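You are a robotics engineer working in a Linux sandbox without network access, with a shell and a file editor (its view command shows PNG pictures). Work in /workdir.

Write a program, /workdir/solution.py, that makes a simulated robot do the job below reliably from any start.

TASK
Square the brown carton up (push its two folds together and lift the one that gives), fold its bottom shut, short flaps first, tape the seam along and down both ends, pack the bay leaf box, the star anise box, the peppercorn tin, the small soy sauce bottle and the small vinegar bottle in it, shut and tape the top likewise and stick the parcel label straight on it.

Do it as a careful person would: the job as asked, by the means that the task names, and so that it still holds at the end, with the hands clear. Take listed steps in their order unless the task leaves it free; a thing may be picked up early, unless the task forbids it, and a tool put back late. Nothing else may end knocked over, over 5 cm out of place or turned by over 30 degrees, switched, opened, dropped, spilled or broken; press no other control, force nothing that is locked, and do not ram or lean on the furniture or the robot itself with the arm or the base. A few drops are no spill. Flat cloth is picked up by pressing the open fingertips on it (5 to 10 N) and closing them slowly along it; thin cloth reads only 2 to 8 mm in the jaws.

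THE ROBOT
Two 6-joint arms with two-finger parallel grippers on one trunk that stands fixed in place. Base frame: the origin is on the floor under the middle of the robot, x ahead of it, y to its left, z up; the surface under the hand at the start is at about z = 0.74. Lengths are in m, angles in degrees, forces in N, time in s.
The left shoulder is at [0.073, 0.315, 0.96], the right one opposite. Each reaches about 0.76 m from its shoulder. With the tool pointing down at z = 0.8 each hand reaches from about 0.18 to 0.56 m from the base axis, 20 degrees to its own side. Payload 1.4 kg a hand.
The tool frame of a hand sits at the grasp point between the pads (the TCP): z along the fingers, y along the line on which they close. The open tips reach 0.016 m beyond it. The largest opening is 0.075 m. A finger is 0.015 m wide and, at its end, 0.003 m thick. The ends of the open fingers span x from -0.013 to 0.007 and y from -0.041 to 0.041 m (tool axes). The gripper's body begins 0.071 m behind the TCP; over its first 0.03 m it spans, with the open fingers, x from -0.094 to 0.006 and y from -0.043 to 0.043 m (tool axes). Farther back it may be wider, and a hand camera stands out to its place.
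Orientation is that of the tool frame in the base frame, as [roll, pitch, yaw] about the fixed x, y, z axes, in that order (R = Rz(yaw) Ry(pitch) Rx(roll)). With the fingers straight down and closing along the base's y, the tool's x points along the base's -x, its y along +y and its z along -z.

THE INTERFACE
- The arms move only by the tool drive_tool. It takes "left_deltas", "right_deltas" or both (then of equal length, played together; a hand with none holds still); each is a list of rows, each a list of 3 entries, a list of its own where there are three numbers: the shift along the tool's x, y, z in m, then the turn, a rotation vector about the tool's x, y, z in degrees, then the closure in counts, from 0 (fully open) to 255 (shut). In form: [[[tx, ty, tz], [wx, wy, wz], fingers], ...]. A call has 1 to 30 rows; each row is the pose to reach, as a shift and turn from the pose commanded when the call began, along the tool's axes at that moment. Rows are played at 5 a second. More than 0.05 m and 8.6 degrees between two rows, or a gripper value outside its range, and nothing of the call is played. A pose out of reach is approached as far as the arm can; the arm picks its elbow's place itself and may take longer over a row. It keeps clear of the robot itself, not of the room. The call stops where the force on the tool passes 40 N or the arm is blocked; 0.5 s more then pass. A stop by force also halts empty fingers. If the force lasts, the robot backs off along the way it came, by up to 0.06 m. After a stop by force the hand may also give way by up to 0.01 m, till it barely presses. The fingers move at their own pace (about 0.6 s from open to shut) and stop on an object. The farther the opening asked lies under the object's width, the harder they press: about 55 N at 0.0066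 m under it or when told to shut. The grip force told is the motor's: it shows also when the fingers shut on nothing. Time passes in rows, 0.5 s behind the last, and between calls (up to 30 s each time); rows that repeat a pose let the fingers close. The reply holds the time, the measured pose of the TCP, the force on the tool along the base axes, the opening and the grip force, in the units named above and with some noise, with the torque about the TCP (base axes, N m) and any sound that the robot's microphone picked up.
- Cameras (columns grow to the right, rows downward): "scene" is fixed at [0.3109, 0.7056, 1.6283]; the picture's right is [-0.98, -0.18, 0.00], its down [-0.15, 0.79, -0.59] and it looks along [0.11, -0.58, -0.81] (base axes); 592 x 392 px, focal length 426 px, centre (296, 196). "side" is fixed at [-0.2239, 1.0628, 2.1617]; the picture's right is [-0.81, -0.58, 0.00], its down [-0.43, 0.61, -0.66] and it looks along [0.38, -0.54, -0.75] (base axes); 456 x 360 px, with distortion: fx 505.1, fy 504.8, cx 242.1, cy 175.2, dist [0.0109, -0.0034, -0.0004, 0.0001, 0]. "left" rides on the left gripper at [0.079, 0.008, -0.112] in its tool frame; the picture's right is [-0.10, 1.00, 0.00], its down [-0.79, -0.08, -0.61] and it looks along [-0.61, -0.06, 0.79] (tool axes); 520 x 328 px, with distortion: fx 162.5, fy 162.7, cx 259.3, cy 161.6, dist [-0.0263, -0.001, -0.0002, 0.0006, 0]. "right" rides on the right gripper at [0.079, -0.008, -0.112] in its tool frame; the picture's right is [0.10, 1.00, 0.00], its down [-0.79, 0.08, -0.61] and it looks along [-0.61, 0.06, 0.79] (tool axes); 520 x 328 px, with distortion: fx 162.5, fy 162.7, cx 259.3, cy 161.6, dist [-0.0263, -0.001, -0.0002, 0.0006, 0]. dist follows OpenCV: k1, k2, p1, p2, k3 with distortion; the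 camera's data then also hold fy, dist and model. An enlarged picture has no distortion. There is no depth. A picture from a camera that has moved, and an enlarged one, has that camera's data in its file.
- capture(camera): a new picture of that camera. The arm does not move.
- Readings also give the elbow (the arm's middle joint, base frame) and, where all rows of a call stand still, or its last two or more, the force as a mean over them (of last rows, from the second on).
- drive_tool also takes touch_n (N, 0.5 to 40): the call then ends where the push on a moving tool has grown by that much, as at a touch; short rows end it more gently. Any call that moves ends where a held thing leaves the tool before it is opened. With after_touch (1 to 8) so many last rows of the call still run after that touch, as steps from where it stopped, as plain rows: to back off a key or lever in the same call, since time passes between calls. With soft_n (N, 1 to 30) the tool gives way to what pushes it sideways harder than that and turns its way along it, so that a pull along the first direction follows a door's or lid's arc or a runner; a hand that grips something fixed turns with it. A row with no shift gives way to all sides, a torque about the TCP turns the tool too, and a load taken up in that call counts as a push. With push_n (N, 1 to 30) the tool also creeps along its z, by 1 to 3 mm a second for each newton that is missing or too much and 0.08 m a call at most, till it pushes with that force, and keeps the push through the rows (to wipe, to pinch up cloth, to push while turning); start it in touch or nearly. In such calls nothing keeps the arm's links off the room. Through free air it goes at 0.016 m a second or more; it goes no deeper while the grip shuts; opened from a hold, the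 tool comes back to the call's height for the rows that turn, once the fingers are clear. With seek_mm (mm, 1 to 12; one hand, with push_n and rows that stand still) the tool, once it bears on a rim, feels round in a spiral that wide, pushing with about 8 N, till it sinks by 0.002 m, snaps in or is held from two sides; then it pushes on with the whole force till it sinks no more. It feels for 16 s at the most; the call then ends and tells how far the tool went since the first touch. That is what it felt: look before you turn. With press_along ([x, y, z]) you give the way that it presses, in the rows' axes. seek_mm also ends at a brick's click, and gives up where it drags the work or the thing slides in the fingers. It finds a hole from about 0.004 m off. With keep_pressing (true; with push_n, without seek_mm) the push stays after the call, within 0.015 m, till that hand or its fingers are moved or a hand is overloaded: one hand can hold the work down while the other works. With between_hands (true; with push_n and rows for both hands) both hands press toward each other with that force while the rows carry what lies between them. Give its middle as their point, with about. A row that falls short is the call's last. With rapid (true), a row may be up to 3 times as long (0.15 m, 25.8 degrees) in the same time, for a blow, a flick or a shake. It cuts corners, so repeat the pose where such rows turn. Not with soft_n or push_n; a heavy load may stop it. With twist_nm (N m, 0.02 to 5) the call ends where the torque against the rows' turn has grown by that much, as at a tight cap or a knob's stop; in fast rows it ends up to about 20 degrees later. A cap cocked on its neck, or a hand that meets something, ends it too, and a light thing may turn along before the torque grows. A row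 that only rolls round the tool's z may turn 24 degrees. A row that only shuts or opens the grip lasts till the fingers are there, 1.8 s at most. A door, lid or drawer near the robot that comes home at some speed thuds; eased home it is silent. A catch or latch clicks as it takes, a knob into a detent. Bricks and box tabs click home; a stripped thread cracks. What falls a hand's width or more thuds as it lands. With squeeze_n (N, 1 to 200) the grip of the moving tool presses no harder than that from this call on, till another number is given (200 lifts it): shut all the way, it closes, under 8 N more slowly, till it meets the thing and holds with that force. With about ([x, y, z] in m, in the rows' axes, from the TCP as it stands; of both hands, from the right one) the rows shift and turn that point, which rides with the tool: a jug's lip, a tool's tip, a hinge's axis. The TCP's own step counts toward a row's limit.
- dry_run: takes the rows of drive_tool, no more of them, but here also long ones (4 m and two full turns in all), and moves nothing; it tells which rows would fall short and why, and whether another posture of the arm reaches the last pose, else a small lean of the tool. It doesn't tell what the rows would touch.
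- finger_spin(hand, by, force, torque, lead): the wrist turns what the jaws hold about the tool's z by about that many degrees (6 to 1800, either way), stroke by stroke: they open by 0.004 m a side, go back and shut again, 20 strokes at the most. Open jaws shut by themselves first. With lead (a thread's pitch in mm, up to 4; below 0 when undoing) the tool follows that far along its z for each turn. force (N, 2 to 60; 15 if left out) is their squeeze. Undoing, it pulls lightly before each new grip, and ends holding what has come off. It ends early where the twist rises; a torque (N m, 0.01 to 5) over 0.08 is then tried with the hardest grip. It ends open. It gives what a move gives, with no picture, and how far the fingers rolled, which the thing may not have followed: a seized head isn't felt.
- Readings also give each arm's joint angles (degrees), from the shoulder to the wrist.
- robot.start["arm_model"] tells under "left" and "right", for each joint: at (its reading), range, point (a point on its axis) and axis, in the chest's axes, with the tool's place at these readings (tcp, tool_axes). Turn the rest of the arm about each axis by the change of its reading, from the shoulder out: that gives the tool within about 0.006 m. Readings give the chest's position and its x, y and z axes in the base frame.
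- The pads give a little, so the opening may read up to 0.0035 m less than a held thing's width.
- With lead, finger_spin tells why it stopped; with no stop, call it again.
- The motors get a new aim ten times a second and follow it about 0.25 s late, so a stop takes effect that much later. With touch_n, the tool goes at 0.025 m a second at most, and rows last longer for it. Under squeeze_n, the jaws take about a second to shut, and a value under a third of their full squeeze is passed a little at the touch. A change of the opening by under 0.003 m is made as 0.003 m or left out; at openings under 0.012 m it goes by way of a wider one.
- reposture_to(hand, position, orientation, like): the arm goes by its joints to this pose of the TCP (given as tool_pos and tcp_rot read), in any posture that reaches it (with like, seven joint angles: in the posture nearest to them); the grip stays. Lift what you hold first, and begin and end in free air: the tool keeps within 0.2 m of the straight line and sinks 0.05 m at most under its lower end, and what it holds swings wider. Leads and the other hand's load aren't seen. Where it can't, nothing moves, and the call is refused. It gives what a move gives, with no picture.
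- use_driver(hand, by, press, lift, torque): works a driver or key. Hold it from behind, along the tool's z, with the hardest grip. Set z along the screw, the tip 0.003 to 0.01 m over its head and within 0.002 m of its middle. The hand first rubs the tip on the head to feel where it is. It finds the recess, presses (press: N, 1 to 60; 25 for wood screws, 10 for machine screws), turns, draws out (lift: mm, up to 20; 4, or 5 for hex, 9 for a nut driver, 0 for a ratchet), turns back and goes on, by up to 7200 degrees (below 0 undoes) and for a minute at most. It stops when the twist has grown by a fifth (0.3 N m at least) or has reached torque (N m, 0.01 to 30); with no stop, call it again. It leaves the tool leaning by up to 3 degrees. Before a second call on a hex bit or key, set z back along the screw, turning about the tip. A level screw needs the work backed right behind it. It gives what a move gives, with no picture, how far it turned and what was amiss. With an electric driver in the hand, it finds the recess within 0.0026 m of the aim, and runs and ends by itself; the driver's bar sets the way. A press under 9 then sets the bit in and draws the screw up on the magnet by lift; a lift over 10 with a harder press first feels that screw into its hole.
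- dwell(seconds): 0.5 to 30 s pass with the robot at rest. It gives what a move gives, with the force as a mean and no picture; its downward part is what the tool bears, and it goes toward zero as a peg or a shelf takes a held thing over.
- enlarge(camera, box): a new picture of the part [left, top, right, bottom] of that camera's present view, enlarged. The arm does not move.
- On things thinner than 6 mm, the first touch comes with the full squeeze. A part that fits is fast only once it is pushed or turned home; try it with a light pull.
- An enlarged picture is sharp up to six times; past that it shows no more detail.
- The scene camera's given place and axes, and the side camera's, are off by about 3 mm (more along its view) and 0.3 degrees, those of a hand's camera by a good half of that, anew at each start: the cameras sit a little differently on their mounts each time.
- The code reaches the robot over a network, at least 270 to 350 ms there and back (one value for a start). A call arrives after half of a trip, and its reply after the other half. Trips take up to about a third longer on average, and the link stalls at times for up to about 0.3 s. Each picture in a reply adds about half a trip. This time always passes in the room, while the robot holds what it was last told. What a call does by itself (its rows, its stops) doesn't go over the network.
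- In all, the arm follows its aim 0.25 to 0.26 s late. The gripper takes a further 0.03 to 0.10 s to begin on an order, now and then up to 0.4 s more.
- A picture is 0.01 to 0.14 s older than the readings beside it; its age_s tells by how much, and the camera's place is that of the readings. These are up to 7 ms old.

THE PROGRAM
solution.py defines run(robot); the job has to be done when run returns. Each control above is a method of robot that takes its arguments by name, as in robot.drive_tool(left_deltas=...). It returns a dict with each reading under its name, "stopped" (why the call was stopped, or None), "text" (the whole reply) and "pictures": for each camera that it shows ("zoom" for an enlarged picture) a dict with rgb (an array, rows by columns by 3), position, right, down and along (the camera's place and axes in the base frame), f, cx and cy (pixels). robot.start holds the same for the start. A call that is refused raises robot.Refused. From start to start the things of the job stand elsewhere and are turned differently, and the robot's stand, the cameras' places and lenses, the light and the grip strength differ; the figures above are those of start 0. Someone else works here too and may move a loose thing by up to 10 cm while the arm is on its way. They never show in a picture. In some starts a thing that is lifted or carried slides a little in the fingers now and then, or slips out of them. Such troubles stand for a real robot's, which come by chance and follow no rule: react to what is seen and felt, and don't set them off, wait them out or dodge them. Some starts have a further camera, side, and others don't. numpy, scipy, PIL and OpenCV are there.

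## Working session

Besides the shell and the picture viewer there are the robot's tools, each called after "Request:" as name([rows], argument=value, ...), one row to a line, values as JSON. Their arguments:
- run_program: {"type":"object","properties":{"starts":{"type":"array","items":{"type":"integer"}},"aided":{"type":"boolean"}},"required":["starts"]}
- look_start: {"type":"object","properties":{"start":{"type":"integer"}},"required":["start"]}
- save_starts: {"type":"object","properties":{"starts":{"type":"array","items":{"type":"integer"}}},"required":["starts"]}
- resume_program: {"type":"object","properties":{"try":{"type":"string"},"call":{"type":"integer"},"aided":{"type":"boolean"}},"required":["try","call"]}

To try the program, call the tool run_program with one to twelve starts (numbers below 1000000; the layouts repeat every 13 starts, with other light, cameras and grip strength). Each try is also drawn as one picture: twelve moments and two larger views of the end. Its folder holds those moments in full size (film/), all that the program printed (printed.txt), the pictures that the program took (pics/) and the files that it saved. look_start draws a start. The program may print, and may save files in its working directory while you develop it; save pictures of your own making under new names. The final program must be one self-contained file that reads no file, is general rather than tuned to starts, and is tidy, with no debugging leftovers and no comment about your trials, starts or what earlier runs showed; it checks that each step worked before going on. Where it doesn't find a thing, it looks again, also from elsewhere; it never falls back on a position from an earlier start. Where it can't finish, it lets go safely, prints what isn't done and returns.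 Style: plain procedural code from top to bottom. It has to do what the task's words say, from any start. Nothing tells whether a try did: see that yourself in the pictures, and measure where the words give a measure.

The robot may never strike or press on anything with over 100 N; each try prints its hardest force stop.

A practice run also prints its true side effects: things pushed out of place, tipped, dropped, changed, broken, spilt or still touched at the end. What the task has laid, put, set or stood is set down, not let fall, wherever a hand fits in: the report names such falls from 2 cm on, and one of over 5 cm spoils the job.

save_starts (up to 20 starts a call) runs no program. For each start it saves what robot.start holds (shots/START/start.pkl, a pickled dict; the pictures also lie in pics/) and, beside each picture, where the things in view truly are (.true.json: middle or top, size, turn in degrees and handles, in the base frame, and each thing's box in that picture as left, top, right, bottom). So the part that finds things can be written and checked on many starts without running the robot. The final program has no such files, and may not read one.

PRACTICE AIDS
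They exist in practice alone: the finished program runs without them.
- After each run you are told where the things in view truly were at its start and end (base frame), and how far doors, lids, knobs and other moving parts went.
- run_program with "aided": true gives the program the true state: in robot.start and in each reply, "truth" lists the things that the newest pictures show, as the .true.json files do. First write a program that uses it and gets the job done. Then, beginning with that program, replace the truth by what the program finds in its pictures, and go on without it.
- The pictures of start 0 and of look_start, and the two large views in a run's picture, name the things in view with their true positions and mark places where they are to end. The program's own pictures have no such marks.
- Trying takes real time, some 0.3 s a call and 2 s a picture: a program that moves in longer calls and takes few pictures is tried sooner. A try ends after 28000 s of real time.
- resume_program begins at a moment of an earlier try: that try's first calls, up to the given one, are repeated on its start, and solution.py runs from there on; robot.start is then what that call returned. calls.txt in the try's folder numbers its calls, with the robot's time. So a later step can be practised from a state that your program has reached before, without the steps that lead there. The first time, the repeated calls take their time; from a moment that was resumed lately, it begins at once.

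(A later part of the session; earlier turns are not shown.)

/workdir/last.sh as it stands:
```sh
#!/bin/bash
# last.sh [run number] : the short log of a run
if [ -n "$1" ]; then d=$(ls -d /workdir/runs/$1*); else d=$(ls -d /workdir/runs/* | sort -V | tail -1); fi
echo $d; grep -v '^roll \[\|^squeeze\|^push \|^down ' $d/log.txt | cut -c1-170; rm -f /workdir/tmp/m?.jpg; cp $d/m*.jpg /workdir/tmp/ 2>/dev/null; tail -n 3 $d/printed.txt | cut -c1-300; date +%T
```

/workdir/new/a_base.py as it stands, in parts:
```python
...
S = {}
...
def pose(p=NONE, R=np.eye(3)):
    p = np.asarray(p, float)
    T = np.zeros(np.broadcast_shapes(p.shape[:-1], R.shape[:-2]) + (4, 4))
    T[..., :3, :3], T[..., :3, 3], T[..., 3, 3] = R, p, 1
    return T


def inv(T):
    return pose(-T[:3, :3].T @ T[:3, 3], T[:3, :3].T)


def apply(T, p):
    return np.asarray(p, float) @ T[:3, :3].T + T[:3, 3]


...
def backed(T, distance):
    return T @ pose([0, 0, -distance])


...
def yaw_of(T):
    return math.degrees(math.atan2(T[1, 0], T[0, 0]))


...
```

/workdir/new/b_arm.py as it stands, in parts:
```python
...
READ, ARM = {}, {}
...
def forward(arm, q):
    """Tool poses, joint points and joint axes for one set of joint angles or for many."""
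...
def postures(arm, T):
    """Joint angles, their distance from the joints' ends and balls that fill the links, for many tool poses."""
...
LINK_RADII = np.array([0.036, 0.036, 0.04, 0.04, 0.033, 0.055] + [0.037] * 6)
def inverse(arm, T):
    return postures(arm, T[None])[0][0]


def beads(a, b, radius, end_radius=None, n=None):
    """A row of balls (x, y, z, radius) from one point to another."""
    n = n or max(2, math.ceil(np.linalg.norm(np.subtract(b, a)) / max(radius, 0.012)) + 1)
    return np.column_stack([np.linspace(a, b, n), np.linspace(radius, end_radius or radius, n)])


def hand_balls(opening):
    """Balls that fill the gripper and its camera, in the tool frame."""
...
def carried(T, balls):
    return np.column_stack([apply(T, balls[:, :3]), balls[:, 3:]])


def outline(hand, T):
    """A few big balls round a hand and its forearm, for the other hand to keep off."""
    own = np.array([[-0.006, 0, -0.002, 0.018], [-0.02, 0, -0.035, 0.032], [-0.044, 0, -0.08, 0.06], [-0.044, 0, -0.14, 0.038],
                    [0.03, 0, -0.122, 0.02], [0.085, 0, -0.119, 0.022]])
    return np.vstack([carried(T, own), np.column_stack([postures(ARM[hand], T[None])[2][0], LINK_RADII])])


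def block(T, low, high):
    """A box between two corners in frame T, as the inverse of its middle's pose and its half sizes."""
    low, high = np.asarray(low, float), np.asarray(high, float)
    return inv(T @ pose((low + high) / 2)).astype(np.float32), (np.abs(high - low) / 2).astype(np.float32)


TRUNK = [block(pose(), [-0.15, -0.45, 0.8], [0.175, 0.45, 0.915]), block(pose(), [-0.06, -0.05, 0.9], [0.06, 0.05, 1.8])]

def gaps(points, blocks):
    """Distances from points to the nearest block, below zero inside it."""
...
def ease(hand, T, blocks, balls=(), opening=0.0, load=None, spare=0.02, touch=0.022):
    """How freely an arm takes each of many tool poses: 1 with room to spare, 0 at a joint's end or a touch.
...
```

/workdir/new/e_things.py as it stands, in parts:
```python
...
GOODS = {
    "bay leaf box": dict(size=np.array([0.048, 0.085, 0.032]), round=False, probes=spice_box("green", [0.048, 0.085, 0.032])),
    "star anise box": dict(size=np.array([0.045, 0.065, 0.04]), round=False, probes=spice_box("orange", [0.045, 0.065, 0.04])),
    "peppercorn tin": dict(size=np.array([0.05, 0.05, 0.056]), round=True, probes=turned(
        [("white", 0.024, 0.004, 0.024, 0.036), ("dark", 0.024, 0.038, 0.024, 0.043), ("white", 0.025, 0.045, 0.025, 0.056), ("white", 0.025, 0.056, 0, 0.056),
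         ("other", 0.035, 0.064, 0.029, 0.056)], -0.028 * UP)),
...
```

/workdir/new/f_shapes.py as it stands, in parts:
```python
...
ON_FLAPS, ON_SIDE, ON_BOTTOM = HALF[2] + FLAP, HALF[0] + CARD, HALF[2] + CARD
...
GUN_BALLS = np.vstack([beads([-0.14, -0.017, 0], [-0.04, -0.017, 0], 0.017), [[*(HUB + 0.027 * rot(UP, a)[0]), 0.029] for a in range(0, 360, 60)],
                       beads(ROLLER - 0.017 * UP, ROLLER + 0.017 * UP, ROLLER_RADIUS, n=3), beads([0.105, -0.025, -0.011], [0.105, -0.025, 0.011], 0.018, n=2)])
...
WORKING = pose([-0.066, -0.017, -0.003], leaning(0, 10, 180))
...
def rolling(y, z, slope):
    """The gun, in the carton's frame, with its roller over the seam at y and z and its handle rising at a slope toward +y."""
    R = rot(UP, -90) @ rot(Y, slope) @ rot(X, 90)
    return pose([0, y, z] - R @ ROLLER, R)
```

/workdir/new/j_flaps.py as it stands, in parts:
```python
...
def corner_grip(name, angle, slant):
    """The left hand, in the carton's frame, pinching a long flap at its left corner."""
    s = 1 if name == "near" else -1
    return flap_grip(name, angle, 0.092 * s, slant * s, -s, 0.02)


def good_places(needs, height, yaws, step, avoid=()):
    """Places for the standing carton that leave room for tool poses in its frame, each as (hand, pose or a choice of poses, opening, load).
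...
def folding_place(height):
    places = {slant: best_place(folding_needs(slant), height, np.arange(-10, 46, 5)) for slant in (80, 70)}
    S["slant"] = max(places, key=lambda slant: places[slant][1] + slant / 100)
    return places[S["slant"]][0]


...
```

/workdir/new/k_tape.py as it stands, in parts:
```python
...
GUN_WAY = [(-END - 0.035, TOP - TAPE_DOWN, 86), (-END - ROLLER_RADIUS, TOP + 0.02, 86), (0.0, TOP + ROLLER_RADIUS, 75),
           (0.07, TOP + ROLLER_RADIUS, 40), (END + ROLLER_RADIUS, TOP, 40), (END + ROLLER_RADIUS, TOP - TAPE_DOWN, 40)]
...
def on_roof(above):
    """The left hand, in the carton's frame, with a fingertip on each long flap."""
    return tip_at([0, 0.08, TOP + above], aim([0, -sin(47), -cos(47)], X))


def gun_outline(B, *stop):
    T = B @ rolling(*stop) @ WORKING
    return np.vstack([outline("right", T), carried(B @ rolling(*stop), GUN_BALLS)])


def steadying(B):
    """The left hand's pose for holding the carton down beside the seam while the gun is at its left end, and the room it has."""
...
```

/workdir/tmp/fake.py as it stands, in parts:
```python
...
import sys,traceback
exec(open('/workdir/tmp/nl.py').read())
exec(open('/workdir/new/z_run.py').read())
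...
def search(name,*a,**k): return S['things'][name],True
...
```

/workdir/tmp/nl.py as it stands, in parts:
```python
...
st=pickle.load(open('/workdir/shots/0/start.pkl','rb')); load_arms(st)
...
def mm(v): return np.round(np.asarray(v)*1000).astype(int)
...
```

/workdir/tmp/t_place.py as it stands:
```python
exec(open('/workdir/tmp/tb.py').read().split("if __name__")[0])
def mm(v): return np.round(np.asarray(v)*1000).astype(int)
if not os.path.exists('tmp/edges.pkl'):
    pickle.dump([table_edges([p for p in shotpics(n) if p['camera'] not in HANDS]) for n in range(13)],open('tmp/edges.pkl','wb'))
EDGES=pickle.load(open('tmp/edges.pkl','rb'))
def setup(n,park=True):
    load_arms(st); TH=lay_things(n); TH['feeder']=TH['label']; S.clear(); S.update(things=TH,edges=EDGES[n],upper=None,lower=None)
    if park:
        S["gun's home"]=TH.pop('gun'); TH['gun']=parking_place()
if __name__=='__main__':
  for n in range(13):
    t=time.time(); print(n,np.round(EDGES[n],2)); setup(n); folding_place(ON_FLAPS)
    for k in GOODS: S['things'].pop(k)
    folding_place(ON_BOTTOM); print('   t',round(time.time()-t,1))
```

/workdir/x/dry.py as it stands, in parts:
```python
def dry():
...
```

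Request:
run_program(starts=[0], aided=true)

```text
start 0: the program ran to its end; ended at 75 s after 171 calls; force stops 0; side effects: none; picture: runs/094_start0/film.png
truly, at the start (base frame, m): brown carton middle [0.419, 0.047, 0.742], turned -91.0 degrees; bay leaf box middle [0.67, 0.404, 0.76], turned 139.0 degrees; brown carton inside top [0.375, 0.048, 0.818], turned -91.0 degrees; star anise box middle [0.585, 0.306, 0.764], turned 139.0 degrees; peppercorn tin middle [0.497, 0.33, 0.772], turned 139.0 degrees; small soy sauce bottle middle [0.633, 0.49, 0.784], turned 139.0 degrees; small vinegar bottle middle [0.564, 0.41, 0.784], turned 139.0 degrees; parcel label middle [0.461, -0.459, 0.815], turned -94.0 degrees; label feeder middle [0.487, -0.461, 0.777], turned -94.0 degrees; red tape gun middle [0.469, -0.287, 0.769], turned -4.0 degrees; brown carton right bottom flap middle [0.33, -0.136, 0.744], turned to -0.0 degrees (shut 90.0, open 0.0); brown carton back bottom flap middle [0.327, -0.101, 0.751], turned to 0.0 degrees (shut 90.0, open 0.0); brown carton back wall middle [0.416, -0.103, 0.751], turned to 178.0 degrees (shut 90.0, open 0.0); brown carton back top flap middle [0.504, -0.105, 0.751], turned to 0.0 degrees (shut 90.0, open 0.0)
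truly, at the end (base frame, m): brown carton middle [0.419, 0.047, 0.742], turned -91.0 degrees; bay leaf box middle [0.67, 0.404, 0.76], turned 139.0 degrees; brown carton inside top [0.375, 0.048, 0.818], turned -91.0 degrees; star anise box middle [0.585, 0.306, 0.764], turned 139.0 degrees; peppercorn tin middle [0.497, 0.33, 0.772], turned 139.0 degrees; small soy sauce bottle middle [0.633, 0.49, 0.784], turned 139.0 degrees; small vinegar bottle middle [0.564, 0.41, 0.784], turned 139.0 degrees; parcel label middle [0.461, -0.459, 0.815], turned -94.0 degrees; red tape gun middle [0.469, -0.287, 0.769], turned -4.0 degrees; brown carton right bottom flap middle [0.33, -0.136, 0.744], turned to -0.0 degrees (shut 90.0, open 0.0); label feeder middle [0.487, -0.461, 0.777], turned -94.0 degrees; brown carton back bottom flap middle [0.327, -0.101, 0.751], turned to 0.0 degrees (shut 90.0, open 0.0); brown carton back wall middle [0.416, -0.103, 0.751], turned to 178.0 degrees (shut 90.0, open 0.0); brown carton back top flap middle [0.504, -0.105, 0.751], turned to 0.0 degrees (shut 90.0, open 0.0)
truly, parts that move: brown carton right bottom flap turns from 90 (shut) to 0 (open) degrees: -0 at the start, -0 to -0 on the way, -0 at the end; brown carton back bottom flap turns from 90 (shut) to 0 (open) degrees: 0 at the start, 0 to 0 on the way, 0 at the end; brown carton back wall turns from 90 (shut) to 0 (open) degrees: 178 at the start, 178 to 178 on the way, 178 at the end; brown carton back top flap turns from 90 (shut) to 0 (open) degrees: 0 at the start, 0 to 0 on the way, 0 at the end
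The carton is packed, taped and labelled.
```

```bash
cd /workdir; ./last.sh | cut -c1-100; cat runs/094*/log.txt | cut -c1-700
```

```text
/workdir/runs/094_start0
every row is in reach
every row is in reach
every row is in reach
end 3.1
The carton is packed, taped and labelled.
00:25:03
every row is in reach
every row is in reach
every row is in reach
end 3.1
```

```bash
cd /workdir; cat > tmp/t2.py <<'E'
exec(open('/workdir/tmp/nl.py').read())
import re,collections
out=pickle.load(open('/workdir/runs/094_start0/dry.pkl','rb')); arm=READ['right']
print(collections.Counter((k,re.sub(r'[\d.,]+ ?','',t)[:110]) for k,P,t in out).most_common(14))
own=hand_balls(0.022); R=np.r_[own[:,3],LINK_RADII]
def pts(T): return np.vstack([apply(T,own[:,:3]),postures(arm,T[None])[2][0]])
rows=[]
for k,P,t in out:
    m=re.search(r'row (\d+):([^;]*)',t); i=int(m.group(1))-1 if m else len(P)-1
    p=pts(P[i]); g=[gaps(p,[b])-R for b in TRUNK]; j=int(np.argmin([x.min() for x in g])); b=g[j].argmin()
    rows.append((bool(m) and 'body' in m.group(2),j,'link%d'%(b-len(own)) if b>=len(own) else 'cam' if b==len(own)-1 else 'hand',round(g[j].min()*1000),mm(p[b]),bool(m)))
for key in sorted({(r[0],r[1],r[2],r[5]) for r in rows}):
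    rr=[r for r in rows if (r[0],r[1],r[2],r[5])==key]; print(key,sorted(r[3] for r in rr)); 
    if key[0]: print('     ',' '.join(str(r[4]).replace('  ',' ')+str(r[3]) for r in rr[:9]))
E
python3 tmp/t2.py | cut -c1-900
```

```text
[((3, "right hand would fall short: row (row : the arm would meet the robot's body; short by m and degrees; no clear "), 29), ((1, 'every row is in reach'), 28), ((2, 'every row is in reach'), 26), ((0, 'every row is in reach'), 25), ((4, 'every row is in reach'), 21), ((4, "right hand would fall short: row (row : the arm would meet the robot's body; short by m and degrees; no clear "), 13), ((0, "right hand would fall short: row (row : the arm would meet the robot's body; short by m and degrees; no clear "), 6), ((3, 'every row is in reach'), 5), ((2, 'right hand would fall short: row (row : the arm would meet the other arm; short by m and degrees; no clear pos'), 4), ((2, "right hand would fall short: row (row : the arm would meet the robot's body; short by m and degrees; no clear "), 4), ((1, "right hand would fall short: row (row : the arm would meet the robot's body; short by m and 
(False, 0, 'cam', False) [-56, -51, -48, -47, -43, -40, -39, -39, -31, -29, -29, -26, -21, -16, -15, -15, -10, 2, 51]
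(False, 0, 'cam', True) [-38]
(False, 0, 'hand', False) [-37, -22, -21, -11, -10]
(False, 0, 'link2', False) [-25, -17, 82]
(False, 0, 'link3', False) [12]
(False, 1, 'cam', False) [-15]
(False, 1, 'hand', False) [-63, -56, -53, -53, -47, -45, -43, -43, -30, -19, -18, -15, -13, -10, -4, 59]
(False, 1, 'link0', False) [-73, -72, -17]
(False, 1, 'link1', False) [-70, -69, -52, -41, -39, -28, -27, -2]
(False, 1, 'link10', False) [-32, -28, -26, -15, -13, -4, 0]
(False, 1, 'link10', True) [-23]
(False, 1, 'link11', False) [-1]
(False, 1, 'link11', True) [-18]
(False, 1, 'link2', False) [-75, -63, -60, -56, -56, -52, -51, -50, -46, -45, -45, -44, -39, -36, -35, -34, -30, -27, -27, -25, -22, -18, -6, -5, -4]
(False, 1, 'link5', False) [-26]
(False, 1, 'link5', True) [-28, -26, -17, -9]
(False, 1, 'link6', False) [-62]
(False, 1, 'link7', False) [-58, -57, -56, -47, -37]
(False, 1, 'link7', True) [-48, -48]
(False, 1, 'link8', False) [-31, -25]
(False, 1, 'link8', True) [-53]
(False, 1, 'link9', False) [-36, -29, -29, -26, -24, -24, 5]
(True, 0, 'cam', True) [-48, -39, -33, -28, -28, -27, -24, -24, -24, -24, -23, -23, -23, -22, -22, -22, -22, -22, -21, -20, -20, -19, -19, -19, -19, -18, -18, -17, -14, -14, -14, -13, -9, 1]
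      [173 -35 852]-23 [ 173 -141 821]-23 [ 168 -362 857]-28 [ 174 -231 854]-22 [ 178 -259 850]-18 [ 177 -168 839]-19 [173 -61 798]-19 [ 92 116 888]-48 [176 -52 860]-20
(True, 0, 'hand', True) [-50, -44, -29, -18, -17, -15, -15, -6]
      [158 -15 897]-50 [159 34 902]-29 [155 63 913]-18 [176 22 880]-15 [ 176 -266 896]-15 [ 185 -389 897]-6 [148 91 904]-44 [191 28 911]-17
(True, 1, 'hand', True) [-76, -58, -49]
      [ 13  7 1078]-76 [ 35 -23 1061]-58 [ 44 -28 1075]-49
(True, 1, 'link0', True) [-82]
      [ 12  4 1040]-82
(True, 1, 'link1', True) [-77, -65]
      [  4  -9 1051]-77 [  8 -21 1129]-65
(True, 1, 'link2', True) [-83, -65]
      [ 12 -25 1118]-65 [ 15  7 1109]-83
(True, 1, 'link4', True) [-76, -76, -72, -72]
      [ 21  7 1029]-72 [ 16  7 1052]-76 [ 21  6 1119]-72 [ 14  7 1056]-76
(True, 1, 'link6', True) [-75]
      [ 22  -1 1137]-75
```

```bash
cd /workdir; python3 - <<'E'
def sub(f,a,b,n=1):
    s=open(f).read(); assert s.count(a)>=1,(f,a); open(f,'w').write(s.replace(a,b) if n==0 else s.replace(a,b,n))
sub('new/b_arm.py','TRUNK = [block(pose(), [-0.15, -0.45, 0.8], [0.175, 0.45, 0.915]), block(pose(), [-0.06, -0.05, 0.9], [0.06, 0.05, 1.8])]',
 'TRUNK = [block(pose(), [-0.15, -0.45, 0.8], [0.163, 0.45, 0.915]), block(pose(), [-0.12, -0.05, 0.9], [-0.012, 0.05, 1.8])]')
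E
cat > tmp/t3.py <<'E'
exec(open('/workdir/tmp/nl.py').read())
import re
out=pickle.load(open('/workdir/runs/094_start0/dry.pkl','rb')); arm=READ['right']
TL=pose(st['left_tool_pos'],Rot.from_euler('xyz',st['left_tcp_rot'],degrees=True).as_matrix()); q=inverse(READ['left'],TL); pl=forward(READ['left'],q)[1]; print(mm(pl))
own=hand_balls(0.022); R=np.r_[own[:,3],LINK_RADII]
def pts(T): return np.vstack([apply(T,own[:,:3]),postures(arm,T[None])[2][0]])
O=np.vstack([outline('left',TL),beads(pl[0],pl[1],0.05),beads(pl[1],pl[2],0.04)])
res=[]
for k,P,t in out:
    m=re.search(r'row (\d+):([^;]*)',t); i=int(m.group(1))-1 if m else len(P)-1
    p=pts(P[i]); g=np.linalg.norm(p[:,None]-O[:,:3],axis=2)-R[:,None]-O[:,3]; a,b=np.unravel_index(g.argmin(),g.shape)
    if m and 'other' in m.group(2): print('hit',mm(g.min()),mm(p[a]),a-len(own),mm(O[b]))
    else: res.append(mm(g.min()))
print(sorted(map(int,res))[:15])
E
python3 tmp/t3.py
```

```text
[[  60  300  919]
 [  73  315  960]
 [  83  326 1224]
 [ 251  514 1225]
 [ 277  544 1151]
 [ 251  515 1115]]
hit 1 [  94  266 1050] -10 [  76  318 1035   40]
hit 15 [  80  249 1066] -10 [  78  320 1073   40]
hit 2 [ 106  268 1040] -10 [  76  318 1035   40]
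hit -7 [  96  255 1059] 1 [  78  320 1073   40]
hit 6 [ 130  258 1146] 1 [  80  323 1148   40]
hit 11 [  87  254 1063] -10 [  78  320 1073   40]
hit 8 [116 255 973] -10 [ 73 315 960  50]
hit -7 [ 114  264 1057] 1 [  78  320 1073   40]
hit 0 [ 134  269 1143] 1 [  80  323 1148   40]
hit 5 [ 119  277 1023] -10 [  76  318 1035   40]
[4, 6, 7, 12, 12, 14, 14, 20, 23, 27, 29, 31, 40, 40, 41]
```

```bash
cd /workdir; python3 - <<'E'
def sub(f,a,b,n=1):
    s=open(f).read(); assert s.count(a)>=1,(f,a); open(f,'w').write(s.replace(a,b) if n==0 else s.replace(a,b,n))
sub('new/b_arm.py','''    """A few big balls round a hand and its forearm, for the other hand to keep off."""''','''    """A few big balls round a hand and its arm, for the other hand to keep off."""''')
sub('new/b_arm.py','''    return np.vstack([carried(T, own), np.column_stack([postures(ARM[hand], T[None])[2][0], LINK_RADII])])''','''    links = postures(ARM[hand], T[None])[2][0]
    return np.vstack([carried(T, own), np.column_stack([links, LINK_RADII]), beads(ARM[hand]["point"][0], links[5], 0.052, n=5)])''')
E
cat > tmp/t4.py <<'E'
exec(open('/workdir/tmp/t_place.py').read().split("if __name__=='__main__':\n  for")[0])
log=lambda *a:None
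for n in map(int,sys.argv[1:]):
    setup(n); out=[]
    for h in (ON_FLAPS,ON_BOTTOM):
        if h==ON_BOTTOM:
            for k in GOODS: S['things'].pop(k,None)
        folding_place(h); load = carried(inv(WORKING), GUN_BALLS)
        needs = [("right", rolling(*stop) @ WORKING, 0.022, load) for stop in GUN_WAY[::-1]]
        needs += [("left", T, 0.045, None) for T in (on_roof(0), on_roof(0.09), backed(corner_grip("near", 46, S["slant"]), 0.06))]
        s=f'{n} h={h:.2f} slant {S["slant"]} '
        for yaws in ([0,10],[20,25],[30,35],[40,45],[50,55],[60,65],[70,80]):
            B,score,mean=good_places(needs,h,np.array(yaws),0.0125); k=(score+mean/2).argmax(); b=B[k]
            first = ease("left", b @ on_roof(0)[None], (), np.vstack([gun_outline(b, *stop) for stop in GUN_WAY[:3]]), 0.045)[0]
            s+=f'|{yaw_of(b):.0f}:{b[0,3]*100:.0f},{b[1,3]*100:.0f} {score[k]:.1f}/{first:.1f}/{steadying(b)[1]:.1f}'
        print(s)
E
(python3 tmp/t4.py 0 1 3 4 5 > tmp/f0.txt 2>&1 &  python3 tmp/t4.py 6 7 8 10 11 > tmp/f1.txt 2>&1; wait); cat tmp/f0.txt tmp/f1.txt
```

```text
0 h=0.13 slant 80 |10:45,-16 0.8/1.0/-0.9|25:49,-15 1.0/1.0/-1.2|30:50,-7 1.0/1.0/-1.2|40:49,-16 0.9/1.0/0.7|50:49,-12 0.9/1.0/0.8|60:49,-8 0.8/1.0/0.8|70:48,-1 0.2/1.0/0.9
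0 h=0.05 slant 80 |10:45,-16 0.8/1.0/-0.6|20:50,-16 0.9/1.0/-1.2|30:50,2 0.8/1.0/-0.6|40:50,10 0.8/1.0/-0.1|50:52,18 0.8/1.0/0.3|60:50,-11 0.3/1.0/0.7|70:48,-8 -0.2/1.0/0.9
1 h=0.13 slant 80 |10:45,-16 0.8/1.0/-0.9|25:49,-15 1.0/1.0/-1.2|30:49,-16 0.9/1.0/-0.4|40:49,-16 0.9/1.0/0.7|50:49,-13 0.9/1.0/0.8|60:49,-8 0.8/1.0/0.8|70:48,-1 0.2/1.0/0.9
1 h=0.05 slant 80 |10:44,-15 0.8/1.0/-0.6|20:52,-15 0.9/1.0/-1.2|30:50,2 0.8/1.0/-0.6|40:49,10 0.8/1.0/0.1|50:49,17 0.7/1.0/0.7|60:50,-15 0.4/1.0/0.8|70:48,-8 -0.2/1.0/0.9
3 h=0.13 slant 80 |10:42,-10 0.7/1.0/-0.6|25:45,-7 0.9/1.0/-1.2|30:44,-7 0.8/1.0/-0.5|40:44,-7 0.7/1.0/0.8|50:45,9 0.3/1.0/0.1|60:47,0 0.0/1.0/0.9|70:47,5 -0.4/1.0/0.9
3 h=0.05 slant 80 |10:43,-5 0.7/1.0/-0.5|20:43,-5 0.8/1.0/-0.6|30:45,3 0.8/1.0/0.1|40:44,13 0.7/0.9/0.5|50:45,17 0.2/0.9/0.8|60:47,-11 -0.3/1.0/0.9|70:47,-8 -0.5/1.0/0.9
4 h=0.13 slant 80 |10:45,-16 0.8/1.0/-0.9|25:44,-16 0.9/1.0/-0.5|30:44,-16 0.9/1.0/-0.3|40:44,-12 0.8/1.0/0.8|50:47,17 0.7/1.0/-0.5|65:48,5 0.3/1.0/0.9|70:48,0 0.2/1.0/0.9
4 h=0.05 slant 80 |10:45,-16 0.8/1.0/-0.6|20:45,-6 0.8/1.0/-0.6|30:45,3 0.8/1.0/0.1|40:47,12 0.7/1.0/0.5|50:47,19 0.7/0.9/0.6|60:47,20 -0.1/0.8/0.8|70:44,0 -0.6/1.0/0.9
5 h=0.13 slant 80 |10:45,-16 0.8/1.0/-0.9|25:47,-16 0.9/1.0/-0.5|30:45,-16 0.9/1.0/-0.4|40:45,-16 0.9/1.0/0.8|50:47,-16 0.4/1.0/0.8|65:48,9 0.1/1.0/0.7|70:47,-2 -0.4/1.0/0.9
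5 h=0.05 slant 80 |10:45,-16 0.8/1.0/-0.6|20:48,-16 0.8/1.0/-1.2|30:44,4 0.7/1.0/0.3|45:45,17 0.7/0.9/0.5|50:47,17 0.5/0.9/0.8|60:47,-15 -0.3/1.0/0.8|70:44,0 -0.6/1.0/0.9
6 h=0.13 slant 80 |10:45,-16 0.8/1.0/-0.9|25:45,-16 0.9/1.0/-0.5|30:44,-16 0.9/1.0/-0.3|40:44,-16 0.9/1.0/0.8|50:45,-7 0.3/1.0/0.8|60:48,13 0.2/1.0/0.5|70:47,2 -0.4/1.0/0.9
6 h=0.05 slant 80 |10:45,-16 0.8/1.0/-0.6|20:47,-8 0.8/1.0/-0.6|30:44,4 0.7/1.0/0.3|40:44,13 0.7/0.9/0.5|50:47,18 0.6/0.9/0.8|65:44,-2 -0.5/1.0/0.9|70:44,-6 -1.7/1.0/0.9
7 h=0.13 slant 80 |10:45,-16 0.8/1.0/-0.9|25:44,-16 0.9/1.0/-0.5|30:43,-16 0.9/1.0/-0.0|40:47,9 0.7/1.0/-0.5|50:47,12 0.5/1.0/-0.3|60:48,5 0.3/1.0/0.7|70:48,2 0.2/1.0/0.9
7 h=0.05 slant 80 |10:45,-16 0.8/1.0/-0.6|20:44,-6 0.8/1.0/-0.5|30:45,3 0.8/1.0/0.1|40:47,12 0.7/1.0/0.5|50:48,19 0.7/0.9/0.5|60:48,20 0.1/0.9/0.8|80:44,7 -0.7/0.9/0.9
8 h=0.13 slant 80 |10:40,-10 0.7/1.0/-0.5|25:44,-7 0.9/1.0/-1.0|30:43,-7 0.8/1.0/-0.4|40:44,12 0.6/1.0/-0.5|50:47,-13 0.4/1.0/0.7|60:47,-13 0.0/1.0/0.7|70:40,19 -0.6/0.7/0.6
8 h=0.05 slant 80 |10:45,-6 0.7/1.0/-0.5|20:45,-6 0.8/1.0/-0.6|30:43,5 0.7/1.0/0.5|40:44,13 0.7/0.9/0.5|50:48,-13 0.2/1.0/0.7|60:47,-15 -0.3/1.0/0.8|70:44,-8 -1.7/1.0/0.9
10 h=0.13 slant 80 |10:45,-16 0.8/1.0/-0.9|25:48,-16 1.0/1.0/-0.6|30:48,-16 0.9/1.0/-0.4|40:47,-16 0.9/1.0/0.8|50:47,-16 0.5/1.0/0.8|60:48,-16 0.2/1.0/0.7|70:47,-3 -0.4/1.0/0.9
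10 h=0.05 slant 80 |10:45,-16 0.8/1.0/-0.6|20:50,-16 0.9/1.0/-1.2|30:49,-16 0.8/1.0/-0.4|40:48,-16 0.7/1.0/0.8|50:48,-16 0.3/1.0/0.7|60:48,-16 -0.1/1.0/0.7|70:44,0 -0.6/1.0/0.9
11 h=0.13 slant 80 |10:45,-15 0.8/1.0/-0.9|25:47,-13 0.9/1.0/-0.7|30:45,-13 0.9/1.0/-0.4|40:44,-13 0.8/1.0/0.8|50:47,-5 0.7/1.0/0.7|60:48,0 0.6/1.0/0.8|70:48,0 0.2/1.0/0.9
11 h=0.05 slant 80 |10:43,-11 0.8/1.0/-0.6|20:47,-7 0.8/1.0/-0.5|30:47,3 0.8/1.0/-0.2|40:48,10 0.7/1.0/0.4|50:49,18 0.7/1.0/0.5|60:49,20 0.1/0.9/0.8|70:44,0 -0.6/1.0/0.9
```

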